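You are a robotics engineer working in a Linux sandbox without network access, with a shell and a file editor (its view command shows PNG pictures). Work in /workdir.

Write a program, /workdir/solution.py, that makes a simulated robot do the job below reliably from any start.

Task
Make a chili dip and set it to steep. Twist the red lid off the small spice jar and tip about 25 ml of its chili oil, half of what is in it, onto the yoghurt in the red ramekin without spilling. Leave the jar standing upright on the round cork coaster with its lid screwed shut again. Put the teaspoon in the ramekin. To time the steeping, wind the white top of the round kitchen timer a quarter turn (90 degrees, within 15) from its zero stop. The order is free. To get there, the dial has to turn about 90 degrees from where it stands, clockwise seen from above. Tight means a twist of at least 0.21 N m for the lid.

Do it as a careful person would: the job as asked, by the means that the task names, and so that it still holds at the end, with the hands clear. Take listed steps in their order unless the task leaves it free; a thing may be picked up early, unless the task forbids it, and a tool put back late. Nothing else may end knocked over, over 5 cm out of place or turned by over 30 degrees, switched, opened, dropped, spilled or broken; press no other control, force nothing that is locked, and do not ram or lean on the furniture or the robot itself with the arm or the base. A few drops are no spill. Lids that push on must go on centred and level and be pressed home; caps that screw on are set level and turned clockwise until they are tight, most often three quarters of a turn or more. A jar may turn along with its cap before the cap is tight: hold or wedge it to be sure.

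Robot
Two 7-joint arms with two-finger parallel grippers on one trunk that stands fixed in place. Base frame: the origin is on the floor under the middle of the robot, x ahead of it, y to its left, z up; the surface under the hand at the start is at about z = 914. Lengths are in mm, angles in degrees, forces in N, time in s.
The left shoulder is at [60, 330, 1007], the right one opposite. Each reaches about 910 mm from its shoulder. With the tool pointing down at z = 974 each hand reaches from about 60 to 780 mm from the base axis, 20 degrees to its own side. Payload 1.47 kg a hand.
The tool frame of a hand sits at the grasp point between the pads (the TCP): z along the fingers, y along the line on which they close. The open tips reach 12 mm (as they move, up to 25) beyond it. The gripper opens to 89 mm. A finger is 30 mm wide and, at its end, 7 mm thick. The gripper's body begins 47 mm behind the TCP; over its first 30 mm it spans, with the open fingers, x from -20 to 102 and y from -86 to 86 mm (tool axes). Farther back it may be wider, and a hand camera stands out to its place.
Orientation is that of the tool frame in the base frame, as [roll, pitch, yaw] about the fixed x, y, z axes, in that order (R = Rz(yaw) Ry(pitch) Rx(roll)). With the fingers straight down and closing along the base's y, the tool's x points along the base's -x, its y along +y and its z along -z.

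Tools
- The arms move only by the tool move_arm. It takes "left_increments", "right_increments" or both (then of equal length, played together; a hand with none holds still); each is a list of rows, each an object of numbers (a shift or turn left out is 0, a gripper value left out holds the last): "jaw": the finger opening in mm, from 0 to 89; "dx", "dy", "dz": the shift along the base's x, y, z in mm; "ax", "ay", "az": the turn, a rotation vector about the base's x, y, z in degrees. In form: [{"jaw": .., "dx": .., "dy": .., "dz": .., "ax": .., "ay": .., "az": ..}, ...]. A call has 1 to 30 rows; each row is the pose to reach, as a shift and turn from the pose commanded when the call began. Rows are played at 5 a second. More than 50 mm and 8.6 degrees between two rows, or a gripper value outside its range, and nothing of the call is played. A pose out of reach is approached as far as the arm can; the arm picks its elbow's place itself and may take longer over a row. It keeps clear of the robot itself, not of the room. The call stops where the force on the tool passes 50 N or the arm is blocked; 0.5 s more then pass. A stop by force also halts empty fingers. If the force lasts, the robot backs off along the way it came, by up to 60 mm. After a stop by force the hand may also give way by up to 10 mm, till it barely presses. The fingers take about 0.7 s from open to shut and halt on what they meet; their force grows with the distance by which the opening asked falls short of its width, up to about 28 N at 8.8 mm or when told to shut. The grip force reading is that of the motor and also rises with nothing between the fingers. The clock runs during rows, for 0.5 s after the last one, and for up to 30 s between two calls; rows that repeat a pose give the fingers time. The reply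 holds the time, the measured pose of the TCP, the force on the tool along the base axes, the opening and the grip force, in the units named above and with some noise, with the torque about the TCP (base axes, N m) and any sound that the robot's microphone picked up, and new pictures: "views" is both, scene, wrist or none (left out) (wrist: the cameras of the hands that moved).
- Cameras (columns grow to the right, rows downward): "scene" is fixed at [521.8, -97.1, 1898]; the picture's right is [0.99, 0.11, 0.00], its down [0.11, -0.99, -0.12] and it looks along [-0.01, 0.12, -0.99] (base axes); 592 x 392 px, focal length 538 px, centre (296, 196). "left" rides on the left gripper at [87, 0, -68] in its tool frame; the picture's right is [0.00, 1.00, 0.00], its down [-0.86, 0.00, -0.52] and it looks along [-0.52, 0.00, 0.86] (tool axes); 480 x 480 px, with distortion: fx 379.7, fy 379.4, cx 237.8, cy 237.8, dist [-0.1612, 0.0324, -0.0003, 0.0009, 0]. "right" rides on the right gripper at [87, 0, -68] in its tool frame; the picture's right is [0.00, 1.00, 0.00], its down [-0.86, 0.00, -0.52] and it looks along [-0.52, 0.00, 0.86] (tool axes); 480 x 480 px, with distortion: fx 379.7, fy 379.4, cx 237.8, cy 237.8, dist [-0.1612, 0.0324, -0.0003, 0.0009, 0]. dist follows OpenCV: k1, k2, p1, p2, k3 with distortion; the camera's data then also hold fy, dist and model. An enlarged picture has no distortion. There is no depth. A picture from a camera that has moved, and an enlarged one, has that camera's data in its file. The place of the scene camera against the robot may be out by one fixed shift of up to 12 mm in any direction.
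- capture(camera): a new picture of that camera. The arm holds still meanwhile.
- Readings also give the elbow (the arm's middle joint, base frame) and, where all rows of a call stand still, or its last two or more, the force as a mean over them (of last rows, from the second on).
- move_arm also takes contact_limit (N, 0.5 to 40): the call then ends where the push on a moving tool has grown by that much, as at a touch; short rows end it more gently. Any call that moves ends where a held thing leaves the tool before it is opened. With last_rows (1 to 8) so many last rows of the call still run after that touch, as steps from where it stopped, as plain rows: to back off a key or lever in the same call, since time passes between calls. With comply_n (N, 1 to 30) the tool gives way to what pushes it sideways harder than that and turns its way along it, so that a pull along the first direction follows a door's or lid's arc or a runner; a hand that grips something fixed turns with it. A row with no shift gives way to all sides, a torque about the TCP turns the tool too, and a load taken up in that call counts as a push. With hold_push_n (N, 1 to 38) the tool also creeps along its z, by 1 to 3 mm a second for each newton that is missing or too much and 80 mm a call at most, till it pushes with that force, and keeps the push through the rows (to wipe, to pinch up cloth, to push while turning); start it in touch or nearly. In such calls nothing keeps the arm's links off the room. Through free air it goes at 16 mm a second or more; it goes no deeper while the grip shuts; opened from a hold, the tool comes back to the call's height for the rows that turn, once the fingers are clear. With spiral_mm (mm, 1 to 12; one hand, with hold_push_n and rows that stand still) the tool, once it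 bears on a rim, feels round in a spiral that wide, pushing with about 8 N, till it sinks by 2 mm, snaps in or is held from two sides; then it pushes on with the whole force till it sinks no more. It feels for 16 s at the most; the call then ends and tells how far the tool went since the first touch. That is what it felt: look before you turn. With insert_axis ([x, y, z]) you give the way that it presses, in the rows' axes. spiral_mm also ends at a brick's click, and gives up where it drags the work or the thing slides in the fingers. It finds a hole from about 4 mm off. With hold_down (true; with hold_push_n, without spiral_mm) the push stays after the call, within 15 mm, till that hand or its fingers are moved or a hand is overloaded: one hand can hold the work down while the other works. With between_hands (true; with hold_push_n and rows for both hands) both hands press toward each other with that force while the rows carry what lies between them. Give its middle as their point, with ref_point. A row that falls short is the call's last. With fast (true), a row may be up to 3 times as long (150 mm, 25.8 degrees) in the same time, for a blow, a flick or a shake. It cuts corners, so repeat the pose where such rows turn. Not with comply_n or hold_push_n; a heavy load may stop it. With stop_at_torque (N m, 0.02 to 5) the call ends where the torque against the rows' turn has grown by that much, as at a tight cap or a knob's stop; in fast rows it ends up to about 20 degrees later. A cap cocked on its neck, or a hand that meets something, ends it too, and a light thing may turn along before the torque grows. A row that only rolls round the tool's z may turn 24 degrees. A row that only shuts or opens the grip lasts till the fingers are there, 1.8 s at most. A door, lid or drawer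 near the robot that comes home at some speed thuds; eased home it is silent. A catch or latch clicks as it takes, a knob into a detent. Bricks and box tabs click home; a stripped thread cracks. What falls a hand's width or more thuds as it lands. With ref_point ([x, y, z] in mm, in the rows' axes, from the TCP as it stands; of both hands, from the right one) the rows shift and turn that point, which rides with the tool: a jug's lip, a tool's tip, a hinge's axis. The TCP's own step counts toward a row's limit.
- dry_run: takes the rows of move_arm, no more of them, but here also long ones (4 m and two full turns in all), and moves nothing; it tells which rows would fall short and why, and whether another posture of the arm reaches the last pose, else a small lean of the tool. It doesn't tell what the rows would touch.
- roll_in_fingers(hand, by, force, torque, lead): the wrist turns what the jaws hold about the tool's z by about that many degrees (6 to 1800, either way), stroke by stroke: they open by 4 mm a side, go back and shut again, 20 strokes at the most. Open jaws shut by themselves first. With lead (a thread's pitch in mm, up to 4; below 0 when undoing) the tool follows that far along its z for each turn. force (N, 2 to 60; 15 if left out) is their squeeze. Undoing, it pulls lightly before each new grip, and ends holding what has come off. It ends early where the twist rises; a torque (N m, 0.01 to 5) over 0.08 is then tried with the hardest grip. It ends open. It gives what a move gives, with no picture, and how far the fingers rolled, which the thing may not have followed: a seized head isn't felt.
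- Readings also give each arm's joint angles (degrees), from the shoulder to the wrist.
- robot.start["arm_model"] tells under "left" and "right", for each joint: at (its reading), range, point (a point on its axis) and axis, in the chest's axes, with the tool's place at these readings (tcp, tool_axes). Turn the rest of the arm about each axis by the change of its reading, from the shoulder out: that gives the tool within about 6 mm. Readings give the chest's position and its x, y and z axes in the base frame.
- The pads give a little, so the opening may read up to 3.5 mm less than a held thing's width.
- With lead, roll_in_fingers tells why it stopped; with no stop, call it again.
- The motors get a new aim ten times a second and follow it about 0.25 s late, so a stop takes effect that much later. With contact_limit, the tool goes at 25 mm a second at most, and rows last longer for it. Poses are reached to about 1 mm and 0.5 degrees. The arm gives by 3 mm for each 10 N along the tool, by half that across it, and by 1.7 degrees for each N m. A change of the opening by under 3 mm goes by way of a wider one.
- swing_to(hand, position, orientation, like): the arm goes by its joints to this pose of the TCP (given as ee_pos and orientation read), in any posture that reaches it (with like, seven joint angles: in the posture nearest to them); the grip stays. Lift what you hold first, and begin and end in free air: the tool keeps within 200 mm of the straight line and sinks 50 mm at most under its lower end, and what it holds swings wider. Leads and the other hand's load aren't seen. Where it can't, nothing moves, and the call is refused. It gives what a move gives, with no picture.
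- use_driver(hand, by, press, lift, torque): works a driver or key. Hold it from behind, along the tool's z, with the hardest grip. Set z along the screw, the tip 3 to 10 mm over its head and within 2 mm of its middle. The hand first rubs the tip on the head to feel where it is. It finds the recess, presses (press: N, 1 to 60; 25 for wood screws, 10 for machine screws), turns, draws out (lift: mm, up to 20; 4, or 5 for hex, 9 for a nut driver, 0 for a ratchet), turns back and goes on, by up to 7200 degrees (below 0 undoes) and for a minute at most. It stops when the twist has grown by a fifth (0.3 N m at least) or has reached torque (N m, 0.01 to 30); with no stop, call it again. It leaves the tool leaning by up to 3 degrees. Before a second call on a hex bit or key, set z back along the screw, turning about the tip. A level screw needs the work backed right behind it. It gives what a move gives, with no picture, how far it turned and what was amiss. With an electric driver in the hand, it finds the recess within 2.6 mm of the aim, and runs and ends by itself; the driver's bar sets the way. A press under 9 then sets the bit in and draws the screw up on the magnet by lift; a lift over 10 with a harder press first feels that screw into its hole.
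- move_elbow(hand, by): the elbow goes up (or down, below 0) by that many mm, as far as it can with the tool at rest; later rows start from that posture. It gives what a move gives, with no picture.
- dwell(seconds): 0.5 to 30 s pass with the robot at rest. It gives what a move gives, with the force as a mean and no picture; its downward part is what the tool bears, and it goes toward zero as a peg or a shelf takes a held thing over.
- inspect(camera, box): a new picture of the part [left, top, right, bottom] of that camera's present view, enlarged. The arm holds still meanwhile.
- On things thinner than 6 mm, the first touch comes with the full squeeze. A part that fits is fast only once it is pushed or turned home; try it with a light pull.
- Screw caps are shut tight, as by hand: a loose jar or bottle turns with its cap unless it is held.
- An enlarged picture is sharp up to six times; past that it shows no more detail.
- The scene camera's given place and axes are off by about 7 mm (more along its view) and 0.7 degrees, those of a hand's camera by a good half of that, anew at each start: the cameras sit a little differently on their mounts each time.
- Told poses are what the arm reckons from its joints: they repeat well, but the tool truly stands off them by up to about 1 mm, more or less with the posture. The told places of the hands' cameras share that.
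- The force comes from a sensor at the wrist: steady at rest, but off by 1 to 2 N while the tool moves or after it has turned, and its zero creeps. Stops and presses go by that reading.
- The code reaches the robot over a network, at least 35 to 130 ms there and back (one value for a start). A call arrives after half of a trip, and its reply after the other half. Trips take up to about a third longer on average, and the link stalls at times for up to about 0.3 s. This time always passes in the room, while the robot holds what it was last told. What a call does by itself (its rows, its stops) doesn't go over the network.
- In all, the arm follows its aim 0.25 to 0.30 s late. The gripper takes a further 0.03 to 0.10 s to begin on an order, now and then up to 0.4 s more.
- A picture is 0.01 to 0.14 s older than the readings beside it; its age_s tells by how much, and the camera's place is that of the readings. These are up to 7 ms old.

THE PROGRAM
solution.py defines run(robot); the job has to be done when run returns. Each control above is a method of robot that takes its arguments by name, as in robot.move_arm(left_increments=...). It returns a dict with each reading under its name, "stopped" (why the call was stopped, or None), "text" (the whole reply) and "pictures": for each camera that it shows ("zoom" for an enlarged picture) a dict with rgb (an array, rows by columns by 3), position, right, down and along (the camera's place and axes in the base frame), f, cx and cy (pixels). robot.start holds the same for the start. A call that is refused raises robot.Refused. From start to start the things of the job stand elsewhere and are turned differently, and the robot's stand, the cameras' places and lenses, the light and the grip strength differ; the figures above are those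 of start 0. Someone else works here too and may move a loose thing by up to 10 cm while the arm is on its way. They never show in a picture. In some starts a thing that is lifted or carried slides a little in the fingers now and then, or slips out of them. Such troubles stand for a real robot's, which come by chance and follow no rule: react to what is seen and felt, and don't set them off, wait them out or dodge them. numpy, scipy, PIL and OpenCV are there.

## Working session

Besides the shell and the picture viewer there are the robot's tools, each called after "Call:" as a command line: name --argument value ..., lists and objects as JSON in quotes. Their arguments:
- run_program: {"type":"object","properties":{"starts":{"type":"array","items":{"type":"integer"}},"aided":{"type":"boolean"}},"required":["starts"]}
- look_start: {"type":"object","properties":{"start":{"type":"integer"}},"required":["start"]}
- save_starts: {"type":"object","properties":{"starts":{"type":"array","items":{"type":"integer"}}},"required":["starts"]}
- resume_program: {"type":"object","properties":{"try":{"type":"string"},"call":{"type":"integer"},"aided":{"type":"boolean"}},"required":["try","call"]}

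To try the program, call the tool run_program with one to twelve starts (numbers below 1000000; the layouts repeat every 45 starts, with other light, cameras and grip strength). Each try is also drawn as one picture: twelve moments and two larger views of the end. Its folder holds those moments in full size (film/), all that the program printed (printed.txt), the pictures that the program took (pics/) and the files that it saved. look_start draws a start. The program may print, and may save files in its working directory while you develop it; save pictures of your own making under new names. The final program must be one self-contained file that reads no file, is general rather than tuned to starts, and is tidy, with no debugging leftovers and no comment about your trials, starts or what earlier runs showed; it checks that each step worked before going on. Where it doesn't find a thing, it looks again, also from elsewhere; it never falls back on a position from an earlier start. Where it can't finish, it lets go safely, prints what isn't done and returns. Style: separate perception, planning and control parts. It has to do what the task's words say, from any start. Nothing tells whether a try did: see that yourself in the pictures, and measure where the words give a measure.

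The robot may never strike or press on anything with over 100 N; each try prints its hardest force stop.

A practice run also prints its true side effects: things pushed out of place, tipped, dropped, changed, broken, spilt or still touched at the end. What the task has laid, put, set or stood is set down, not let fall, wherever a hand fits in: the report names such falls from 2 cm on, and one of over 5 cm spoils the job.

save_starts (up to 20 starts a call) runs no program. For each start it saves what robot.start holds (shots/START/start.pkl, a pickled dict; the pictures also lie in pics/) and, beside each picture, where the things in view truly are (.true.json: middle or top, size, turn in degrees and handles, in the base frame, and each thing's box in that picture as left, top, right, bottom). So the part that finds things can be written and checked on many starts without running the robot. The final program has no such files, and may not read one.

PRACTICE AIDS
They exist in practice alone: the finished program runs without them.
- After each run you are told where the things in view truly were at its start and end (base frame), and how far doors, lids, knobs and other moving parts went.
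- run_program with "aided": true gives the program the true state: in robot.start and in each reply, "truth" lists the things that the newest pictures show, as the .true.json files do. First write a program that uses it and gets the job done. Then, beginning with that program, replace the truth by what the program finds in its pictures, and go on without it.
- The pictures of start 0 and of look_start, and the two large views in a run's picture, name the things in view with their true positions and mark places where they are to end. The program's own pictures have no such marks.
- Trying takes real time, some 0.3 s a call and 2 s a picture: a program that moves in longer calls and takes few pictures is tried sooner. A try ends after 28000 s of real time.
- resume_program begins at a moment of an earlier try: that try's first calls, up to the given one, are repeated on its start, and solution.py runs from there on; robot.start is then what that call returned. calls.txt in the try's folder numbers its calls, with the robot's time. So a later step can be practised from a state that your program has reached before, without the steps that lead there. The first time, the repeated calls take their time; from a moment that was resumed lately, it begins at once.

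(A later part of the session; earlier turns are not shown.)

```bash
cd /workdir; cat src/p4_plan.py
```

```text
# ======================================================================================
# Planning: reach, clearance and routes
# ======================================================================================

SHOULDERS = {name: np.array([60.0, 330.0 * side, 1007.0]) for name, side in SIDES.items()}
CAMERA_PITCH = 31.0
CAMERA = Pose(np.array([87.0, 0.0, -68.0]), turn([0, -CAMERA_PITCH, 0]) @ turn([0, 0, 90]))
SAFE_LEVEL = COUNTER_Z + 130.0
WINDINGS = range(35, 330, 15)


@dataclass
class Load:
    """Something in a hand: its pose in the tool frame, and tool axes with which it would
    rest on the counter. The lid's frame is that of a jar on which it sits."""
    name: str
    pose: Pose
    resting: np.ndarray

    @property
    def least_opening(self):
        return 1.2 if self.name == "teaspoon" else 30.0

    @property
    def points(self):
        if self.name == "teaspoon":
            return self.pose.to_base(along_spoon(SPOON_PROFILE[:, 0], (-1, 1)))
        shapes = {"lid": (LID_RADIUS, LID_FOOT, JAR_TOP), "timer": (TIMER_RADIUS, 0.0, TIMER_TOP)}
        radius, *heights = shapes.get(self.name, (JAR_RADIUS, 0.0, JAR_TOP))
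        return self.pose.to_base(around([radius], heights, range(0, 360, 20)))

    @property
    def step(self):
        """The way it is carried in one row."""
        return 18.0 if self.name == "open jar" else 30.0


def fingertip(opening):
    """How far the fingertips reach beyond the TCP."""
    return math.sqrt(55.0 ** 2 - (opening / 2 - 9.0) ** 2) - 30.0


def finger_points(opening, side):
    """The corners of one finger, in the tool frame."""
    corners = np.vstack([lattice((-15, 15), (0, 8), [fingertip(opening)]),
                         lattice((-15, 15), (0, 28), [fingertip(opening) - 40]),
                         lattice((-15, 15), (0, 42), [-47])])
    return (corners + [0, opening / 2, 0]) * [1, side, 1]


def parts_in_sight(opening, load=None):
    """The corners of each finger and of what they hold, in the tool frame."""
    return [finger_points(opening, -1), finger_points(opening, 1)] + ([load.points] if load else [])


def hand_points(opening, load=None):
    """Points on the outside of the hand, its camera and its load, in the tool frame."""
    return np.vstack(parts_in_sight(opening, load) + [lattice((60, 102), (-40, 0, 40), [-47]),
                                                      lattice([120], (-40, 0, 40), (-57, -99)),
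                                                      lattice((-60, 40), (-45, 45), (-110, -200))])


def reach_margin(hand, pose):
    """By how much the arm could stretch farther toward this pose."""
    wrist = pose.to_base([0, 0, -247.0]) - SHOULDERS[hand]
    along = wrist @ pose.R[:, 2]
    return 637.0 - math.hypot(along, np.linalg.norm(wrist - along * pose.R[:, 2]) - 76.0)


def outward_yaw(hand, point):
    return yaw_of(point - SHOULDERS[hand])


def within_reach(hand, pose, margin=8.0):
    """The pose with the fingers swung away from the shoulder as far as the reach needs."""
    axis = np.cross(-UP, heading(outward_yaw(hand, pose.p)))
    for angle in np.arange(0.0, 50.0, 0.5):
        if reach_margin(hand, pose.swung(axis * angle)) >= margin:
            return pose.swung(axis * angle)
    return pose


def winding_of(hand, pose):
    """How far the wrist is wound for this pose; it cannot pass through 0 or 360."""
    return SIDES[hand] * (pose.yaw - outward_yaw(hand, pose.p)) % 360.0


def yaw_for(hand, point, winding):
    return outward_yaw(hand, point) + SIDES[hand] * winding


@dataclass
class Obstacles:
    """Columns (x, y, radius, top) that stand on the counter, and a plant's crown."""
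    columns: np.ndarray
    crown: Crown

    def clearance(self, points):
        """The least distance from the points to the columns; below zero inside them."""
        x, y, radius, top = self.columns.T
        beside = np.hypot(points[:, :1] - x, points[:, 1:2] - y) - radius
        above = points[:, 2:] - top
        outside = np.hypot(np.maximum(beside, 0), np.maximum(above, 0))
        return np.where(outside > 0, outside, np.maximum(beside, above)).min(initial=math.inf)


def pose_cost(hand, pose, points, obstacles, lift=0.0):
    """How awkward a pose is: near the wrist's stop, close to other things or among leaves
    with these points of the tool, or short of reach there or that much higher."""
    winding, placed = winding_of(hand, pose), pose.to_base(points)
    room, leaves = obstacles.clearance(placed), obstacles.crown.depth(placed)
    return (10.0 * max(0.0, 5.0 - reach_margin(hand, pose))
            + 5.0 * max(0.0, 10.0 - reach_margin(hand, pose.shifted(lift * UP)))
            + 5.0 * max(0.0, 28.0 - min(winding, 360.0 - winding))
            + 0.3 * max(0.0, 45.0 - room) + 3.0 * max(0.0, 12.0 - room)
            + leaves + max(0.0, leaves - 20.0))


def eased(count):
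    """Shares of a way, for a move that starts and ends slowly."""
    steps = np.minimum(np.arange(1, count + 1), np.arange(count, 0, -1)).clip(max=3)
    return np.cumsum(steps) / steps.sum()


def sweep(hand, start, goal, start_winding, step):
    """Poses from start to goal that turn the wrist the way that avoids its stop."""
    yaw, swing, last_swing = start.yaw, start.swing, goal.swing
    yaw_change = (SIDES[hand] * (winding_of(hand, goal) - start_winding)
                  + wrap(outward_yaw(hand, goal.p) - outward_yaw(hand, start.p)))
    length = max(np.linalg.norm(goal.p - start.p) / step,
                 (np.linalg.norm(last_swing - swing) + abs(yaw_change)) / min(7.0, step / 4))
    return [Pose(start.p + (goal.p - start.p) * share,
                 turn([0, 0, yaw + yaw_change * share])
                 @ turn(swing + (last_swing - swing) * share) @ FINGERS_DOWN)
            for share in eased(math.ceil(length) + min(2, math.ceil(length)))]


def bowed(poses, points, crown):
    """The poses, bent away from a plant as far as it keeps these points out of its leaves."""
    if len(poses) < 3:
        return poses
    placed = np.array([pose.to_base(points) for pose in poses])
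    away = unit(at_height(placed.mean((0, 1)) - crown.middle, 0.0))
    bend = np.outer(np.sin(np.linspace(0.0, math.pi, len(poses) + 1)[1:]), away)
    size = min(range(0, 200, 20),
               key=lambda size: crown.depth(placed + size * bend[:, None]).mean() + 0.01 * size)
    return [pose.shifted(size * shift) for pose, shift in zip(poses, bend)]


def route(hand, start, goal, start_winding, points, step, crown):
    """Up, across and down, so that these points of the tool pass over everything."""
    if start.is_near(goal, 15.0, 8.0):
        return blend(start, goal, 8.0, 4.0)
    level = SAFE_LEVEL - min((points @ pose.R[2]).min() for pose in (start, goal))
    top = Pose(at_height(start.p, max(start.p[2], level)), start.R)
    over = Pose(at_height(goal.p, max(goal.p[2], level)), goal.R)
    across = bowed(sweep(hand, top, over, start_winding, step), points, crown)
    poses = [start]
    for corner in blend(start, top, step / 2, 6.0) + across + blend(over, goal, step / 2, 6.0):
        poses += blend(poses[-1], within_reach(hand, corner), min(48.0, 1.5 * step), 8.0)
    return poses[1:]


def spiral(start, angle, lead=0.0, step=12.0, axis_point=None):
    """Poses that roll the tool clockwise, seen from behind it, and follow a thread. The
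    axis passes through the TCP unless another point is given."""
    point = start.p if axis_point is None else axis_point
    shares = np.linspace(0.0, angle, math.ceil(abs(angle) / step) + 1)[1:]
    return [Pose.placing(start.to_local(point), point, start.rolled(share).R)
            .advanced(lead * share / 360.0) for share in shares]


# ======================================================================================
# Planning: where to look from
# ======================================================================================

def looking_at(target, distance, axes, above_axis):
    """The pose from which the camera sees the target that many degrees above its axis."""
    sight = turn([0, above_axis, 0]) @ CAMERA.R[:, 2]
    return Pose.placing(CAMERA.p + distance * sight, target, axes)


def above(*heights):
    """Looks at a thing from these heights over the pose that the hand is to take at it."""
    return [lambda place, pose, height=height: pose.shifted(height * UP) for height in heights]


def behind(*distances):
    """Looks at a thing from these distances back along the fingers."""
    return [lambda place, pose, back=back: pose.advanced(-back) for back in distances]


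def share_in_sight(pose, targets, parts):
    """The share of the targets that are in the picture and not behind parts of the hand."""
    def flat(points):
        local = CAMERA.to_local(points)
        return (local[:, :2] / np.maximum(local[:, 2:], 1.0)).astype(np.float32)

    spots = flat(pose.to_local(targets))
    seen = np.abs(spots).max(1) < 0.62
    for corners in parts:
        hull = cv2.convexHull(flat(corners))
        seen &= [cv2.pointPolygonTest(hull, spot.tolist(), True) < -0.04 for spot in spots]
    return seen.mean()


def clear_look(hand, middle, radius, axes, opening, load, obstacles):
    """The pose with about these axes from which the camera best sees a disc."""
    targets = middle + around((radius / 2, radius), [0], range(0, 360, 30))
    parts, points = parts_in_sight(opening, load), hand_points(opening, load)

    def cost(pose):
        height = pose.to_base(points)[:, 2].min() - COUNTER_Z
        return (200.0 * (1.0 - share_in_sight(pose, targets, parts))
                + pose_cost(hand, pose, points, obstacles) + 5.0 * max(0.0, 75.0 - height)
                + 0.1 * np.linalg.norm(pose.p - middle))

    return min((within_reach(hand, looking_at(middle + aside * axes[:, 1], distance, axes, angle))
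                for distance in (190, 230, 270, 320) for angle in (-15, 0, 15)
                for aside in (0, -50, 50, -90, 90)), key=cost)


def dial_looks(hand, timer, crown):
    """Poses from which to see the timer's sides, all round as far as leaves allow."""
    middle = timer.p + DIAL_FOOT * UP
    poses = [within_reach(hand, looking_at(middle, 200.0, tool_axes(yaw, 8.0), 3.0))
             for yaw in yaw_for(hand, middle, np.array([45, 135, 225, 315, 90, 180, 270]))]
    return [pose for pose in poses if crown.depth(pose.to_base(hand_points(89.0))) < 10.0]


# ======================================================================================
# Planning: grips and poses of the job
# ======================================================================================

LID_HAND, JAR_HAND = "left", "right"
PAD_TIPS = np.array([0.0, 0.0, 15.0])
JAR_IN_FINGERS = Pose(np.array([45.0, 0.0, 3.0]), turn([0, -90, 0]))
STATION = Pose(np.array([500.0, 40.0, 1105.0]), tool_axes(-8.0, 90.0))
HANDOVER_YAW = 82.0
LOOKING_TILT = 55.0
SPOON_TIP, SPOON_SLOPE = np.array([69.0, 0.0, 10.0]), 42.0
# Grips on the spoon as (place along it, yaw against it, lean). The handy ones pinch the handle
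# where it arches off the counter; the others only serve to get it out of a tight corner.
HANDY_GRIPS = [(-20, 0, 0), (-20, 180, 0), (-28, 0, 0), (-28, 180, 0)]
CORNER_GRIPS = [(46, 0, 0), (46, 180, 0), (46, 0, -30), (-52, 0, 0), (-52, 180, 0), (-30, 180, -30)]
DIAL_MIDDLE, SLIDING_LIFT, SLIDING_OPENING = 46.0, 6.0, 76.0
SHARED_AREA = ((380.0, 620.0), (-200.0, 200.0))
SLIDING_AREA = ((360.0, 640.0), (-400.0, 400.0))


@dataclass
class Option:
    """One way to do something: its cost, the hand, its pose, and the opening on the way in."""
    cost: float
    hand: str
    pose: Pose
    opening: float = 89.0


def cheapest(options):
    return min(options, key=lambda option: option.cost)


def lid_grip(foot, yaw, lean=0.0):
    """The grip on the lid of a jar with that foot; the fingertips stay clear of the counter."""
    pose = Pose.placing(PAD_TIPS, foot + LID_MIDDLE * UP, tool_axes(yaw, lean))
    lowest = pose.to_base(finger_points(2 * LID_RADIUS, 1))[:, 2].min()
    return pose.shifted(max(0.0, COUNTER_Z + 1.5 - lowest) * UP)


def lid_options(foot, obstacles):
    """Ways to take a lid from above; leaning between the pads adds reach."""
    options = []
    for winding, lean in itertools.product(WINDINGS, range(0, -48, -8)):
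        pose = lid_grip(foot, yaw_for(LID_HAND, foot, winding), lean)
        cost = (pose_cost(LID_HAND, pose, hand_points(75.0), obstacles, 25.0) + 0.5 * abs(lean)
                + 0.02 * abs(winding - 100))
        options.append(Option(cost, LID_HAND, pose, 75.0))
    return options


def likeliest_neck(taps):
    """Where to try the lid next, from the places where it met the rim and the sides on which
    it bore there. Places count from where the neck was first thought to be."""
    places = level_grid(area_round(np.zeros(3), 15.0), 0.0, 0.5)
    odds = (1.0 + (places ** 2).sum(-1) / 9.0) ** -1.5
    for place, bearing in taps:
        distance = np.linalg.norm(places - place, axis=-1) + 1e-6
        odds *= 0.02 + ramp((places - place) @ bearing / distance, -0.2, 1.0)
        odds *= 0.02 + ramp(distance, 0.5, 2.0)
    return places.reshape(-1, 3)[ndimage.gaussian_filter(odds, 3.0).argmax()]


def lid_swing(foot, yaw):
    """Grips on a lid, through a quarter turn of the hand about its closing line."""
    return [lid_grip(foot, yaw, lean) for lean in np.linspace(-60.0, 30.0, 16)]


def swing_options(foot, obstacles):
    """Grips on a lid from which the hand can make that quarter turn."""
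    options = []
    for winding in WINDINGS:
        swing = lid_swing(foot, yaw_for(LID_HAND, foot, winding))
        cost = max(pose_cost(LID_HAND, pose, hand_points(55.0), obstacles, 30.0)
                   + 0.1 * abs(reach_margin(LID_HAND, pose) - 170.0) for pose in swing[::5])
        options.append(Option(cost, LID_HAND, swing[0], 55.0))
    return options


def crosswise_option(hand, tips, axes, width, opening, obstacles):
    """A grip from above with about these axes, and the fingertips at that point."""
    reachable = within_reach(hand, Pose.placing([0.0, 0.0, fingertip(width) + 10.0], tips, axes))
    pose = Pose.placing([0.0, 0.0, fingertip(width)], tips, reachable.R)
    cost = (pose_cost(hand, pose, hand_points(opening), obstacles)
            + 4.0 * angle_between(pose.R[:, 2], axes[:, 2]))
    return Option(cost, hand, pose, opening)


def lying_jar_options(jar, obstacles, hands=(JAR_HAND,), flips=(0.0,)):
    """Grips round a lying jar's body; the first serves for opening and pouring too."""
    tips = jar.to_base([JAR_IN_FINGERS.p[0] + 3.0, 0.0, 3.0])
    return [crosswise_option(hand, tips, tool_axes(yaw_of(jar.R[:, 0]) + flip), 2 * JAR_RADIUS,
                             70.0, obstacles) for hand in hands for flip in flips]


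def spoon_width(place):
    return 29.0 if place > 25.0 else 8.0


def spoon_options(spoon, obstacles, hands, cornered):
    """Grips on the spoon; the handy ones come first unless the hand has felt it cornered."""
    options = []
    for hand, (place, yaw, lean) in itertools.product(hands, HANDY_GRIPS + CORNER_GRIPS):
        tips = spoon.to_base([place, 0.0, 15.0 * math.sin(math.radians(abs(lean)))])
        option = crosswise_option(hand, tips, tool_axes(yaw_of(spoon.R[:, 0]) + yaw, lean),
                                  spoon_width(place), spoon_width(place) + 17.0, obstacles)
        if (place, yaw, lean) in CORNER_GRIPS:
            option.cost += -100.0 if cornered else 25.0
        options.append(option)
    return options


def is_handy(spoon):
    """Whether a spoon with this pose in the fingers can be sloped into the ramekin."""
    return abs(spoon.R[2, 0]) < 0.35 and spoon.to_local(np.zeros(3))[0] < 0.0


def free_spot(obstacles):
    """A place within reach of both hands, and far from everything."""
    spots = level_grid(SHARED_AREA, COUNTER_Z, 20.0).reshape(-1, 3)
    return max(spots, key=lambda spot: (min(obstacles.clearance(spot[None]), 140.0)
                                        - 0.2 * level_distance(spot, spots.mean(0))))


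def resting_options(hand, load, spot, obstacles):
    """Poses that set the load down with its middle over the spot, turned any way."""
    options = []
    for yaw in range(0, 360, 15):
        axes = turn([0, 0, yaw]) @ load.resting
        points = load.points @ axes.T
        pose = Pose(spot - at_height(points.mean(0), points[:, 2].min()), axes)
        cost = pose_cost(hand, pose, hand_points(75.0), obstacles, 25.0)
        options.append(Option(cost + 0.02 * abs(winding_of(hand, pose) - 100), hand, pose))
    return options


def pour_pose(ramekin, yaw, tilt, jar):
    """The jar tipped toward yaw, with its lip just over the ramekin's middle and its body
    clear of the rim; jar is its pose in the fingers."""
    lip = jar.to_base([NECK_RADIUS, 0.0, JAR_LIP])
    height = RAMEKIN_TOP + 15.0 + 35.0 / math.tan(math.radians(min(tilt, 86.0)))
    return Pose.placing(lip, ramekin.p + height * UP - 7.0 * heading(yaw),
                        tool_axes(yaw, 90.0 - tilt + math.degrees(math.asin(jar.R[2, 2]))))


def level_watch_pose(ramekin, yaw):
    """From here the jar hand's camera sees past the jar onto the ramekin's far wall."""
    return looking_at(ramekin.p + 30 * UP, 170.0, tool_axes(yaw, 90.0 - LOOKING_TILT), 22.0)


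def pour_options(ramekin, jar, obstacles):
    """The poses for watching the level from which the jar can be tipped."""
    options, points = [], hand_points(2 * JAR_RADIUS, jar)
    for winding in range(30, 200, 10):
        yaw = yaw_for(JAR_HAND, ramekin.p, winding)
        poses = [level_watch_pose(ramekin, yaw)]
        poses += [pour_pose(ramekin, yaw, tilt, jar.pose) for tilt in (68.0, 86.0)]
        cost = max(pose_cost(JAR_HAND, pose, points, obstacles) for pose in poses)
        options.append(Option(cost + 0.1 * abs(winding - 45), JAR_HAND, poses[0]))
    return options


def spoon_rest_options(hand, winding, ramekin, spoon, obstacles):
    """Poses that slope the held spoon into the ramekin, its tip near the far wall."""
    options, points = [], hand_points(30.0, spoon)
    for yaw in range(0, 360, 15):
        axes = turn([0, 0, yaw]) @ turn([0, SPOON_SLOPE, 0]) @ spoon.pose.R.T
        tip = ramekin.p + (RAMEKIN_INSIDE - 10.0) * heading(yaw) + 7.0 * UP
        pose = Pose.placing(spoon.pose.to_base(SPOON_TIP), tip, axes)
        cost = (pose_cost(hand, pose, points, obstacles, 70.0)
                + 0.03 * abs(winding_of(hand, pose) - winding)
                + 0.05 * max(0.0, 120.0 - reach_margin(hand, pose.shifted(70 * UP))))
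        options.append(Option(cost, hand, pose))
    return options


def dial_grip(foot, yaw, lean=0.0):
    return Pose.placing(PAD_TIPS, foot + DIAL_MIDDLE * UP, tool_axes(yaw, lean))


def leaves_round(foot, radius, crown):
    """How deep a hand that swings round that place at that radius gets among the leaves."""
    return crown.depth(foot + around([radius], (110, 200), range(0, 360, 20)))


def open_spot(timer, obstacles):
    """A place away from the leaves to which the timer can be slid in a straight line."""
    def cost(spot):
        way = np.linspace(timer.p, spot, 9)[2:]
        return (3.0 * max(0.0, 65.0 - obstacles.clearance(way))
                + 0.3 * max(0.0, 120.0 - obstacles.clearance(way[-1:]))
                + leaves_round(spot, 120.0, obstacles.crown)
                + 0.2 * leaves_round(spot, 170.0, obstacles.crown)
                + 0.05 * level_distance(spot, timer.p))

    return min(level_grid(SLIDING_AREA, COUNTER_Z, 20.0).reshape(-1, 3), key=cost)


def sliding_options(timer, spot, obstacles, hands):
    """Grips on the dial that can come, slide the timer to the spot and leave, all with the
    same tool axes."""
    options, points = [], hand_points(SLIDING_OPENING)
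    for hand, winding, lean in itertools.product(hands, WINDINGS, (0.0, 15.0, 30.0)):
        way = [dial_grip(foot, yaw_for(hand, timer.p, winding), lean)
               for foot in np.linspace(timer.p, spot, 4)]
        cost = max(pose_cost(hand, pose, points, obstacles)
                   for pose in way + [way[0].advanced(-110.0), way[-1].advanced(-110.0)])
        options.append(Option(cost + 0.1 * lean, hand, way[0], SLIDING_OPENING))
    return options


def dial_options(timer, obstacles, hands, angle):
    """Grips on the dial from which the wrist can turn it clockwise by that angle."""
    options, points = [], hand_points(89.0)
    for hand, winding in itertools.product(hands, WINDINGS):
        if not 25 <= winding - SIDES[hand] * angle <= 335:
            continue
        pose = dial_grip(timer.p, yaw_for(hand, timer.p, winding))
        cost = max(pose_cost(hand, pose.rolled(angle * share), points, obstacles)
                   for share in (0.0, 0.25, 0.5, 0.75, 1.0))
        cost += 0.02 * abs(winding - SIDES[hand] * angle / 2 - 80)
        options.append(Option(cost + 0.02 * level_distance(timer.p, SHOULDERS[hand]), hand, pose))
    return options
```

```bash
cd /workdir; cat src/p0_geometry.py; cat dev/log.py; cat dev/ed.py; cat dev/lg.sh; cat dev/sm.py
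```

```text
"""Make a chili dip and set it to steep.

The left hand lifts the jar by its lid and the right hand takes it round the body. The
left hand unscrews the lid, the right hand pours, the left hand screws the lid on again
and stands the jar on the coaster. The spoon follows, and the timer comes last because
it runs down. Lengths are in mm, angles in degrees, forces in N.
"""
import functools
import itertools
import math
from dataclasses import dataclass

import cv2
import numpy as np
from scipy import ndimage
from scipy.optimize import least_squares
from scipy.spatial import ConvexHull
from scipy.spatial.transform import Rotation

# ======================================================================================
# Geometry
# ======================================================================================

UP = np.array([0.0, 0.0, 1.0])
FINGERS_DOWN = np.diag([-1.0, 1.0, -1.0])
SIDES = {"left": 1, "right": -1}


def turn(vector):
    """The rotation matrix of a rotation vector in degrees."""
    return cv2.Rodrigues(np.radians(np.asarray(vector, float)))[0]


def turn_of(matrix):
    """The rotation vector, in degrees, of a rotation matrix."""
    return Rotation.from_matrix(matrix).as_rotvec(degrees=True)


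def unit(vector):
    return np.asarray(vector, float) / np.linalg.norm(vector)


def heading(yaw):
    return np.array([math.cos(math.radians(yaw)), math.sin(math.radians(yaw)), 0.0])


def yaw_of(vector):
    return math.degrees(math.atan2(vector[1], vector[0]))


def wrap(angle):
    return (angle + 180.0) % 360.0 - 180.0


def angle_between(a, b):
    return math.degrees(math.acos(np.clip(unit(a) @ unit(b), -1.0, 1.0)))


def turn_between(a, b):
    """The shortest rotation vector that takes direction a to direction b."""
    axis = np.cross(a, b)
    return axis / max(np.linalg.norm(axis), 1e-12) * angle_between(a, b)


def level_distance(a, b):
    return math.hypot(a[0] - b[0], a[1] - b[1])


def at_height(point, z):
    return np.array([point[0], point[1], z], float)


def tool_axes(yaw, lean=0.0):
    """Fingers down with the camera facing yaw; lean swings the fingers toward yaw."""
    return turn([0, 0, yaw]) @ turn([0, -lean, 0]) @ FINGERS_DOWN


@dataclass
class Pose:
    p: np.ndarray
    R: np.ndarray

    def to_base(self, local):
        return np.asarray(local) @ self.R.T + self.p

    def to_local(self, point):
        return (np.asarray(point) - self.p) @ self.R

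    def shifted(self, shift):
        return Pose(self.p + shift, self.R)

    def advanced(self, distance):
        return self.shifted(self.R[:, 2] * distance)

    def rolled(self, angle):
        return Pose(self.p, self.R @ turn([0, 0, angle]))

    def swung(self, rotation):
        return Pose(self.p, turn(rotation) @ self.R)

    def carrying(self, inner):
        """The pose of something that has the inner pose in this frame."""
        return Pose(self.to_base(inner.p), self.R @ inner.R)

    def seeing(self, outer):
        """The pose, in this frame, of something that has the outer pose."""
        return Pose(self.to_local(outer.p), self.R.T @ outer.R)

    @property
    def yaw(self):
        """Where the camera faces once the fingers are swung back to straight down."""
        return yaw_of(-(turn(turn_between(self.R[:, 2], -UP)) @ self.R)[:, 0])

    @property
    def swing(self):
        """The rotation vector that swings the fingers from straight down, before the yaw."""
        return turn([0, 0, -self.yaw]) @ turn_between(-UP, self.R[:, 2])

    def is_near(self, other, distance, angle):
        return (np.linalg.norm(self.p - other.p) <= distance
                and np.linalg.norm(turn_of(self.R @ other.R.T)) <= angle)

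    @staticmethod
    def placing(local, point, axes):
        """The pose with these axes that brings a point of the tool to a place."""
        return Pose(np.asarray(point, float) - axes @ local, axes)


def blend(a, b, step, angle_step):
    """Evenly spaced poses after a, up to and with b."""
    rotation = turn_of(b.R @ a.R.T)
    count = max(1, math.ceil(max(np.linalg.norm(b.p - a.p) / step,
                                 np.linalg.norm(rotation) / angle_step)))
    return [Pose(a.p + (b.p - a.p) * k / count, turn(rotation * k / count) @ a.R)
            for k in range(1, count + 1)]



# ---- development logging (not part of the final program)
import pickle as _pk, traceback as _tb, time as _tm
np.set_printoptions(precision=1, suppress=True, linewidth=250)
_EVERY = False; _L = open('log.txt', 'w'); _J = {}
def _log(*a): print(*a, file=_L, flush=True)
def _fmt(x):
    if isinstance(x, Pose): return f"P{x.p}y{x.yaw:.0f}s{x.swing[:2]}" if x.R[2,2] < 0.7 else f"P{x.p}y{yaw_of(x.R[:,0]):.0f}z{x.R[:,2]*57.3}"
    if isinstance(x, (Thing, Arm)): return x.name
    if isinstance(x, Option): return f"opt({x.cost:.0f} {_fmt(x.pose)} w{winding_of(x.hand,x.pose):.0f} m{reach_margin(x.hand,x.pose):.0f})"
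    if isinstance(x, list) and x and isinstance(x[0], (tuple, View)): return '.'
    if isinstance(x, (tuple, list)): return '(' + ','.join(_fmt(v) for v in x[:4]) + ')'
    if isinstance(x, (float, np.floating)): return f"{x:.2f}"
    if isinstance(x, (View, Work, Counter)) or callable(x): return '.'
    return str(x)[:80].replace('\n',' ')
class _Robot:
    def __init__(s, r): s.r, s.n, s.last, s.start, s.Refused = r, 0, r.start, r.start, r.Refused
    def __getattr__(s, name):
        f = getattr(s.r, name)
        def call(**kw):
            rep = f(**kw); s.n += 1
            if 'left_ee_pos' in rep: s.last = rep
            extra = [x[:160] for x in rep['text'].split('\n') if not x.startswith(('t:', 'left_', 'right_', 'chest', 'every row', 'left joints', 'right joints', 'taken', 'picture'))]
            if name == 'move_arm':
                h = 'left' if 'left_increments' in kw else 'right'; o = {k: v for k, v in kw.items() if 'incre' not in k}
                _log(f"   {s.n} t{rep['t']:.0f} {h[0]} n{len(kw[h+'_increments'])} {o or ''} p{rep[h+'_ee_pos']} o{rep[h+'_orientation']} F{rep[h+'_ft_force']} T{rep[h+'_ft_torque']} w{rep[h+'_gripper_width']} j7 {rep[h+'_joint angles'][6]} j{np.array(rep[h+'_joint angles'][:6]).round().astype(int)} e{np.array(rep[h+'_elbow']).round().astype(int)}", *extra)
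            elif name == 'swing_to':
                h = kw['hand']; _log(f"   {s.n} t{rep['t']:.0f} SWING_TO {h} p{rep[h+'_ee_pos']} j{rep[h+'_joint angles']}", *extra)
            elif name == 'dry_run':
                if extra: _log(f"   {s.n} dry", *extra)
            elif name == 'dwell':
                if kw['seconds'] > 0.5: _log(f"   {s.n} dwell LF{rep['left_ft_force']} LT{rep['left_ft_torque']} RF{rep['right_ft_force']} RT{rep['right_ft_torque']}", *extra)
            else:
                _log(f"   {s.n} {name} {kw['camera']} t{s.last['t']:.0f}")
                _J.setdefault('shots', {})[s.n] = dict(name=name, camera=kw['camera'], truth=rep.get('truth') or [], last={k: v for k, v in s.last.items() if k not in ('pictures', 'text', 'truth')}, loads={a.name: a.load and (a.load.name, a.load.pose.p, a.load.pose.R) for a in _J['rig'].arms.values()})
            if name not in ('dry_run', 'swing_to'):
                j = _J.get('rig'); T = rep.get('truth') or []
                if name in ('move_arm', 'dwell'):
                    T = []
                    if name == 'move_arm' and rep.get('truth') is not None or name == 'move_arm' and 'truth' in s.start:
                        P = Pose(np.array(rep[h + '_ee_pos']), Rotation.from_euler('xyz', rep[h + '_orientation'], degrees=True).as_matrix())
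                        d = j.crown.depth(P.to_base(hand_points(rep[h + '_gripper_width'])))
                        if d > 0:
                            _log(f"      in leaves {d:.0f}"); T = s.r.capture(camera='scene').get('truth') or []; s.n += 1; _J.setdefault('shots', {})[s.n] = None
                for t in T:
                    c = np.array(t['centre']); old = _J.setdefault('at', {}).get(t['name']); held = False
                    for arm in j.arms.values():
                        P = Pose(np.array(s.last[arm.name + '_ee_pos']), Rotation.from_euler('xyz', s.last[arm.name + '_orientation'], degrees=True).as_matrix())
                        loc = P.to_local(c)
                        if arm.load and t['name'].split()[-1] == arm.load.name.split()[-1]:
                            exp = arm.load.pose.to_base([0, 0, {'spice jar': 50, 'lid': 94, 'teaspoon': 7, 'kitchen timer': 17}[t['name']]]); et = angle_between(P.carrying(arm.load.pose).R[:, 2], UP)
                            _log(f"      {'SLID' if np.linalg.norm(loc - exp) > 2.5 or abs(t.get('tilt') - et) > 2 else 'held'} {t['name']} in {arm.name} off {loc - exp} tilt {t.get('tilt')} expected {et:.0f}"); held = True
                        elif arm.load and t['name'] == 'lid' and arm.load.name == 'jar': held = True
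                    if old is not None and not held and np.linalg.norm(old - c) > 2.5 and 'grass' not in t['name'] and t['name'] != 'dial': _log(f"      MOVED {t['name']} {old} -> {c} tilt {t.get('tilt')}")
                    if t['name'] == 'dial' and t.get('now'): _log(f"      dial {t['now']}")
                    if t['name'] == 'kitchen timer' and abs(wrap(t['yaw'] - _J.setdefault('tyaw', t['yaw']))) > 1: _log("      timer yaw", wrap(t['yaw'] - _J['tyaw']))
                    if 'grass' in t['name'] and abs(t.get('now', 0) - _J.setdefault('lv', {}).get(str(t.get('axis')), 0)) > 4: _log(f"      leaves {t['now']}"); _J['lv'][str(t.get('axis'))] = t.get('now', 0)
                    if 'vase' in t['name'] and t.get('tilt'): _log('      VASE tilt', t['tilt'])
                    _J['at'][t['name']] = c
            return rep
        return call
def _wrap(owner, name, loud=False):
    f = getattr(owner, name) if owner else globals()[name]
    static = owner and isinstance(owner.__dict__[name], staticmethod)
    def g(*a, **k):
        head = f"{name}({', '.join(_fmt(x) for x in a if _fmt(x) != '.')})"
        if loud: _log('>', head)
        try: r = f(*a, **k)
        except Exception as e:
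            if e is not _J.get('err'): _log('!', name, repr(e))
            _J['err'] = e; raise
        if r is not None or not loud: _log('<', name if loud or name in _QUIET else head, '=', _fmt(r))
        return r
    if owner: setattr(owner, name, staticmethod(g) if static else g)
    else: globals()[name] = g
_QUIET = ('choose', 'twist', 'read_level', 'lid_offset')
for _c in (Work, JarWork, SpoonWork, TimerWork):
    for _n, _f in list(_c.__dict__.items()):
        if not _n.startswith('_') and (callable(_f) or isinstance(_f, staticmethod)): _wrap(_c, _n, _n not in _QUIET)
for _n in ('note', 'note_near', 'clear_look'): _wrap(Counter, _n)
for _n in ('look_round', 'tour'): _wrap(Counter, _n, True)
for _n in ('is_hollow', 'handle_over_rim', 'index_mark', 'dial_reading', 'calibrate_mounts', 'open_spot'): _wrap(None, _n)
_rh = refit_held
def refit_held(thing, view, tool, held):
    r = _rh(thing, view, tool, held); _log('< refit_held', thing.name, held.p, '->', r and r.p); return r
_ri = Rig.__init__
def _ri2(s, r): _ri(s, r); _J['rig'] = s
Rig.__init__ = _ri2
_ci = Counter.__init__
def _ci2(s, r): _ci(s, r); _J['counter'] = s
Counter.__init__ = _ci2
_run = run
def run(robot):
    r = _Robot(robot); t0 = _tm.process_time()
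    try: _run(r)
    except Exception:
        _log(_tb.format_exc()); print('CRASH', _tb.format_exc().split(chr(10))[-2][:150])
    _pk.dump(dict(shots=_J.get('shots'), optics={a.name: (a.mount, a.tint) for a in _J['rig'].arms.values()}, clutter=_J['counter'].clutter, crown=(_J['rig'].crown.planes, _J['rig'].crown.middle)), open('dev.pkl', 'wb'))
    print('sim time', r.last['t'], 'calls', r.n, 'cpu', round(_tm.process_time() - t0))
def sub(path,old,new,count=1):
    path='/workdir/'+path; s=open(path).read(); assert old in s,(path,old); open(path,'w').write(s.replace(old,new) if count==0 else s.replace(old,new,count))
def between(path,start,end,new):
    path='/workdir/'+path; s=open(path).read(); a=s.index(start); b=s.index(end,a+1) if end else len(s); open(path,'w').write(s[:a]+new+s[b:])
#!/bin/bash
# lg.sh run from to [width]
awk -v a="$2" -v b="$3" 'index($0,a){f=1} f&&b!=""&&index($0,b){exit} f' /workdir/runs/$1/log.txt | sed 's/stopped in row \([0-9]*\) ([a-z ]*): \(.\{0,30\}\).*/STOP\1 \2/; s/ j7 [-0-9.]*//; s/ e\[[^]]*\]//; s/ T\[[^]]*\]//; s/y0z\[ 0.   0.  57.3\]//; s/z\[ 0.   0.  57.3\]//; s/  */ /g' | cut -c1-${4:-170}
import sys,glob,re
for d in sorted(glob.glob(f'/workdir/runs/{sys.argv[1]}*'),key=lambda d:int(d.split('start')[1])):
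    L=open(d+'/log.txt').read().split('\n'); print('==',d.split('/')[-1]); last=None; lv=[]; step=''; tw=None
    for l in L:
        if l.startswith('> ') and not l.startswith(('> shut_on','> grasp','> grip_lid','> approach','> reach_for')): step=l[2:].split('(')[0]
        if 'read_level =' in l or l.startswith('> tip('): lv.append(l.split()[-1].rstrip(')'))
        if 'twist =' in l: tw=l.split()[-1]
        if l.startswith('< tighten_lid'): print('   levels',*lv,'twist',tw,'turned',l.split()[-1])
        if 'SLID' in l:
            v=[float(x) for x in re.findall(r'-?\d+\.?\d*',l)]; key=l.split('off')[0]
            if max(abs(a) for a in v[:3])<4 and abs(v[3]-v[4])<6: continue
            if last and last[0]==key and max(abs(a-b) for a,b in zip(v[:3],last[1][:3]))<2 and abs(v[3]-v[4]-last[1][3]+last[1][4])<3: continue
            last=(key,v)
        elif 'MOVED' in l:
            if 'lid' in l.split('[')[0] or step in ('stand_on_coaster','set_down','is_in_ramekin') and re.search(r'(spice jar|teaspoon) \[.* (99\d|1\d\d\d)\.\] ->',l): continue
        elif l.startswith('!'):
            if last==l.split(' ',2)[2]: continue
            last=l.split(' ',2)[2]
        elif 'in leaves' in l: continue
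        elif 'spiral_mm' in l: l=l[:12]+l[l.index('j7')+9:]
        elif ' dry ' in l or '  leaves' in l or 'VASE' in l or 'timer yaw' in l and abs(float(l.split()[-1]))>8: pass
        elif 'lid_offset =' in l: pass
        elif 'dial_reading' in l: l='dial read '+l.split()[-1]
        elif 'stopped in' in l and 'force on the tool changed' not in l and 'torque grew' not in l: l=l[:22]+l[l.index('stopped in'):]
        else: continue
        print('  ',step[:12],l.strip()[:150])
```

```bash
cd /workdir; dev/lg.sh 035_start936 "> wind" "" 190 | grep -v "^< note\|capture\|^< clear_look" | head -170
```

```text
> wind()
< open_spot(P[573.9 412. 914. ], Obstacles(columns=array([[ 590. , -560. , 12. , 1016. ], [ 600. , -560.) = [360. 280. 914.]
> slide_to([360. 280. 914.], (20.00,45.00,70.00))
> approach(timer, (.,.))
< choose = (left,opt(82 P[567.5 415.9 973. ]y-31s[ 0. -30.] w319 m248))
 333 t602 l n30 p[314.3, 432.6, 1129.2] o[-179.8, 20.0, 62.8] F[-0.4, 0.0, 0.8] w88.8 j[-28 -24 -3 112 10 108]
 334 t606 l n16 p[520.3, 444.5, 1068.6] o[-179.4, 29.9, 149.4] F[-1.1, 0.5, 1.5] w88.8 j[-35 -15 10 123 32 59]
 in leaves 26
 338 t608 l n2 p[520.2, 444.5, 1068.6] o[-179.4, 29.9, 149.3] F[-1.1, 0.6, 1.7] w76.0 j[-35 -15 10 123 32 59]
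 in leaves 32
 340 t612 l n16 {'contact_limit': 6.0} p[553.9, 424.5, 1004.4] o[-179.6, 29.9, 149.3] F[-0.6, 0.3, 1.7] w76.0 j[-32 -8 14 126 35 46]
 in leaves 43
 leaves 27.6
 leaves 1.1
 leaves 27.6
 leaves 1.1
< approach = (left,P[569. 414.9 973. ]y-31s[ 0. -30.])
 344 t614 l n7 {'contact_limit': 6.0} p[554.6, 423.6, 1002.8] o[179.9, 30.1, 149.3] F[-0.3, -0.1, 0.0] w76.0 j[-32 -8 14 127 35 45] STOP3 the force on the tool changed 
 in leaves 42
 leaves 28.5
 leaves 1.2
! slide_to Trouble('the left hand met something at the dial')
> withdraw()
 346 t616 l n2 p[554.6, 424.0, 1002.8] o[-179.6, 29.7, 149.5] F[-0.2, 0.1, 0.1] w88.8 j[-32 -8 14 127 35 46]
 in leaves 45
 leaves 27.0
 leaves 1.4
 348 t619 l n11 p[511.2, 450.0, 1089.3] o[-179.6, 29.7, 149.5] F[-0.2, -0.1, -0.2] w88.8 j[-35 -16 8 121 31 62]
 in leaves 11
 350 t625 l n30 p[280.0, 418.4, 1196.1] o[-179.5, 9.8, -23.5] F[0.8, -0.9, -1.2] w88.8 j[ -8 -33 -3 107 -8 114]
 351 t629 l n16 p[269.7, 401.2, 1249.9] o[-179.6, -0.1, -109.8] F[0.3, -0.2, -0.6] w88.8 j[ 21 -40 -17 99 -12 118]
 352 t630 r n1 p[269.9, -400.5, 1249.5] o[-179.9, -0.1, 110.1] F[-0.3, -0.1, 0.9] w88.8 j[ 13 -38 -14 99 -9 118]
> wind()
< open_spot(P[575.5 411.1 914. ], Obstacles(columns=array([[ 590. , -560. , 12. , 1016. ], [ 600. , -560.) = [360. 280. 914.]
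> slide_to([360. 280. 914.], (20.00,45.00,70.00))
> approach(timer, (.,.))
< choose = (left,opt(85 P[569. 415. 973.]y-31s[ -0. -30.] w319 m247))
 354 t638 l n30 p[315.1, 432.9, 1128.9] o[-179.6, 19.6, 62.7] F[0.8, -0.7, -1.0] w88.8 j[-36 -24 4 112 11 109]
 355 t641 l n16 p[522.0, 443.4, 1068.2] o[-179.7, 29.7, 148.7] F[0.0, 0.1, -0.3] w88.8 j[-46 -15 20 122 35 60]
 in leaves 29
 359 t644 l n2 p[521.8, 443.5, 1068.3] o[-179.7, 29.7, 148.7] F[-0.1, 0.1, -0.3] w76.0 j[-46 -15 20 122 35 60]
 in leaves 34
 361 t647 l n15 {'contact_limit': 6.0} p[553.7, 424.8, 1002.9] o[-179.7, 29.7, 148.6] F[-0.2, -0.4, 0.2] w76.0 j[-43 -8 24 126 36 47]
 in leaves 41
 leaves 26.2
 leaves 1.6
 leaves 26.1
 leaves 1.6
< approach = (left,P[568.6 415.4 973. ]y-31s[ -0. -30.])
 365 t651 l n7 {'contact_limit': 6.0} p[564.1, 419.2, 979.9] o[-179.9, 29.9, 149.1] F[-0.9, -0.2, -0.2] w75.7 j[-42 -5 25 127 37 42] STOP7 the force on the tool changed 
 in leaves 42
 leaves 21.7
 leaves 1.7
 MOVED round vase [768. 458. 989.] -> [771. 460. 989.] tilt 0
! slide_to Trouble('the left hand met something at the dial')
> withdraw()
 367 t652 l n2 p[564.8, 418.7, 981.5] o[-179.5, 29.7, 148.9] F[-0.5, 0.1, 1.0] w88.8 j[-42 -5 25 127 36 43]
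 in leaves 43
 leaves 21.4
 leaves 1.6
 369 t655 l n10 p[521.2, 443.9, 1067.9] o[-179.4, 29.6, 148.9] F[-0.1, -0.4, -0.1] w88.8 j[-44 -15 18 122 35 60]
 in leaves 28
 leaves -5.8
 leaves 0.2
 371 t661 l n30 p[231.1, 416.0, 1189.9] o[-179.6, 9.6, -24.0] F[0.8, -1.0, -1.1] w88.8 j[-12 -42 -2 113 -9 116]
 372 t665 l n16 p[270.7, 399.2, 1251.5] o[-179.6, 0.0, -110.1] F[0.3, -0.3, -0.3] w88.8 j[ 22 -39 -17 98 -12 119]
 373 t666 r n1 p[269.9, -400.5, 1249.5] o[-179.9, -0.1, 110.1] F[-0.2, 0.2, 0.5] w88.8 j[ 13 -38 -14 99 -9 118]
> wind()
< open_spot(P[575.1 411.6 914. ], Obstacles(columns=array([[ 590. , -560. , 12. , 1016. ], [ 600. , -560.) = [360. 280. 914.]
> slide_to([360. 280. 914.], (20.00,45.00,70.00))
> approach(timer, (.,.))
< choose = (left,opt(84 P[568.6 415.4 973. ]y-31s[ -0. -30.] w319 m247))
 375 t674 l n30 p[315.3, 431.2, 1130.0] o[-179.7, 19.8, 62.4] F[0.6, -0.8, -0.9] w88.8 j[-36 -24 3 112 11 109]
 376 t677 l n16 p[521.8, 442.1, 1069.7] o[179.9, 29.7, 148.7] F[0.0, -0.3, 0.0] w88.8 j[-45 -16 19 123 35 60]
 in leaves 29
 379 t679 l n1 p[521.6, 444.8, 1067.6] o[-179.7, 30.1, 148.9] F[0.0, -0.1, 0.1] w88.8 j[-45 -15 19 123 36 60]
 in leaves 27
 383 t682 l n2 p[521.6, 444.6, 1067.6] o[-179.7, 30.1, 148.9] F[0.0, -0.3, 0.2] w75.7 j[-45 -15 19 123 36 60]
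 in leaves 33
 385 t686 l n16 {'contact_limit': 6.0} p[556.2, 423.7, 1003.0] o[-179.7, 30.2, 148.9] F[0.2, 0.3, -0.2] w75.7 j[-42 -8 23 126 37 47]
 in leaves 42
 leaves 10.9
 leaves 15.8
 leaves 1.2
 leaves 0.3
 leaves 10.9
 leaves 15.7
 leaves 1.2
 leaves 0.3
< approach = (left,P[570.3 414.3 973. ]y-31s[ -0. -30.])
 389 t689 l n7 {'contact_limit': 6.0} p[570.7, 415.2, 972.4] o[-179.7, 30.3, 149.0] F[-2.4, 0.9, 1.0] w75.7 j[-41 -3 24 127 37 41]
 in leaves 50
 MOVED kitchen timer [576. 412. 931.] -> [578. 406. 931.] tilt 0
 timer yaw -2.0
 leaves 23.7
 leaves 29.6
 VASE tilt 1
 leaves 1.3
 leaves 0.1
> carry(left, P[553.2 404. 973. ]y-31s[ -0. -30.])
 391 t690 l n3 p[570.8, 415.0, 974.4] o[-179.7, 30.4, 149.2] F[-2.1, -0.3, 3.2] w62.0 j[-41 -4 24 127 37 41]
 in leaves 50
 dial 22.9
 MOVED kitchen timer [578. 406. 931.] -> [585. 407. 931.] tilt 0
 timer yaw 14.0
 leaves 27.8
 leaves 34.4
 leaves 1.2
 393 t692 l n2 p[570.2, 414.6, 977.6] o[-179.3, 30.1, 149.4] F[-1.7, -0.2, -2.1] w62.0 j[-41 -4 24 127 37 42]
 in leaves 49
 dial 22.3
 SLID kitchen timer in left off [-6.8 1. 4.6] tilt 1 expected 1
 timer yaw 13.0
 leaves 34.0
 leaves 1.2
 395 t693 l n3 {'contact_limit': 5.0} p[553.6, 404.5, 978.8] o[-179.3, 30.1, 149.3] F[0.6, 0.0, -1.5] w62.0 j[-40 -8 24 130 39 42]
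 in leaves 46
 dial 21.9
 SLID kitchen timer in left off [-7.5 0.6 5.3] tilt 1 expected 1
 timer yaw 13.0
 leaves 20.3
 leaves 26.0
 leaves 1.3
 leaves -0.2
 397 t695 l n8 {'contact_limit': 3.0} p[554.2, 404.8, 974.2] o[-179.6, 30.2, 149.2] F[-0.4, -0.1, 0.1] w62.0 j[-40 -7 24 131 39 41] STOP6 the force on the tool changed 
 in leaves 47
 dial 21.8
 SLID kitchen timer in left off [-7.2 1.2 5.6] tilt 0 expected 0
 timer yaw 12.0
 leaves 21.0
 leaves 27.3
 leaves 1.3
 leaves -0.2
 399 t696 l n2 p[554.2, 404.8, 974.3] o[-179.6, 30.2, 149.2] F[-0.2, -0.1, 0.1] w76.0 j[-40 -7 24 131 39 41]
 in leaves 47
 dial 21.6
 timer yaw 12.0
 leaves 19.0
 leaves 27.8
 leaves 1.3
 leaves -0.2
> carry(left, P[531.8 391.1 973. ]y-31s[ -0. -30.])
 401 t698 l n3 p[553.4, 404.6, 974.4] o[-179.6, 30.2, 149.3] F[0.2, 0.0, 0.1] w62.0 j[-40 -8 24 131 39 41]
 in leaves 47
 dial 20.9
 timer yaw 12.0
 leaves 17.9
 leaves 27.0
 leaves 1.4
 leaves -0.2
 403 t699 l n2 p[553.7, 404.6, 979.7] o[-179.6, 30.1, 149.2] F[-0.6, -0.1, -1.9] w62.0 j[-40 -8 24 130 39 42]
 in leaves 46
 dial 20.8
 SLID kitchen timer in left off [-8.6 1.7 4.4] tilt 0 expected 0
 timer yaw 11.0
 leaves 17.0
 leaves 26.2
 leaves 1.4
 leaves -0.2
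 405 t700 l n3 {'contact_limit': 5.0} p[531.0, 390.5, 979.3] o[-180.0, 29.7, 149.0] F[0.1, 0.2, -2.0] w62.0 j[-39 -13 24 135 40 42]
 in leaves 39
 dial 20.6
 SLID kitchen timer in left off [-8.3 1.4 4.8] tilt 1 expected 1
 timer yaw 11.0
 leaves 6.8
 leaves 19.3
 leaves 1.5
 leaves -0.2
 407 t702 l n8 {'contact_limit': 3.0} p[531.9, 391.1, 974.7] o[180.0, 29.8, 149.1] F[0.3, -0.1, 0.2] w62.0 j[-39 -13 24 135 41 42] STOP6 the force on the tool changed 
 in leaves 34
```

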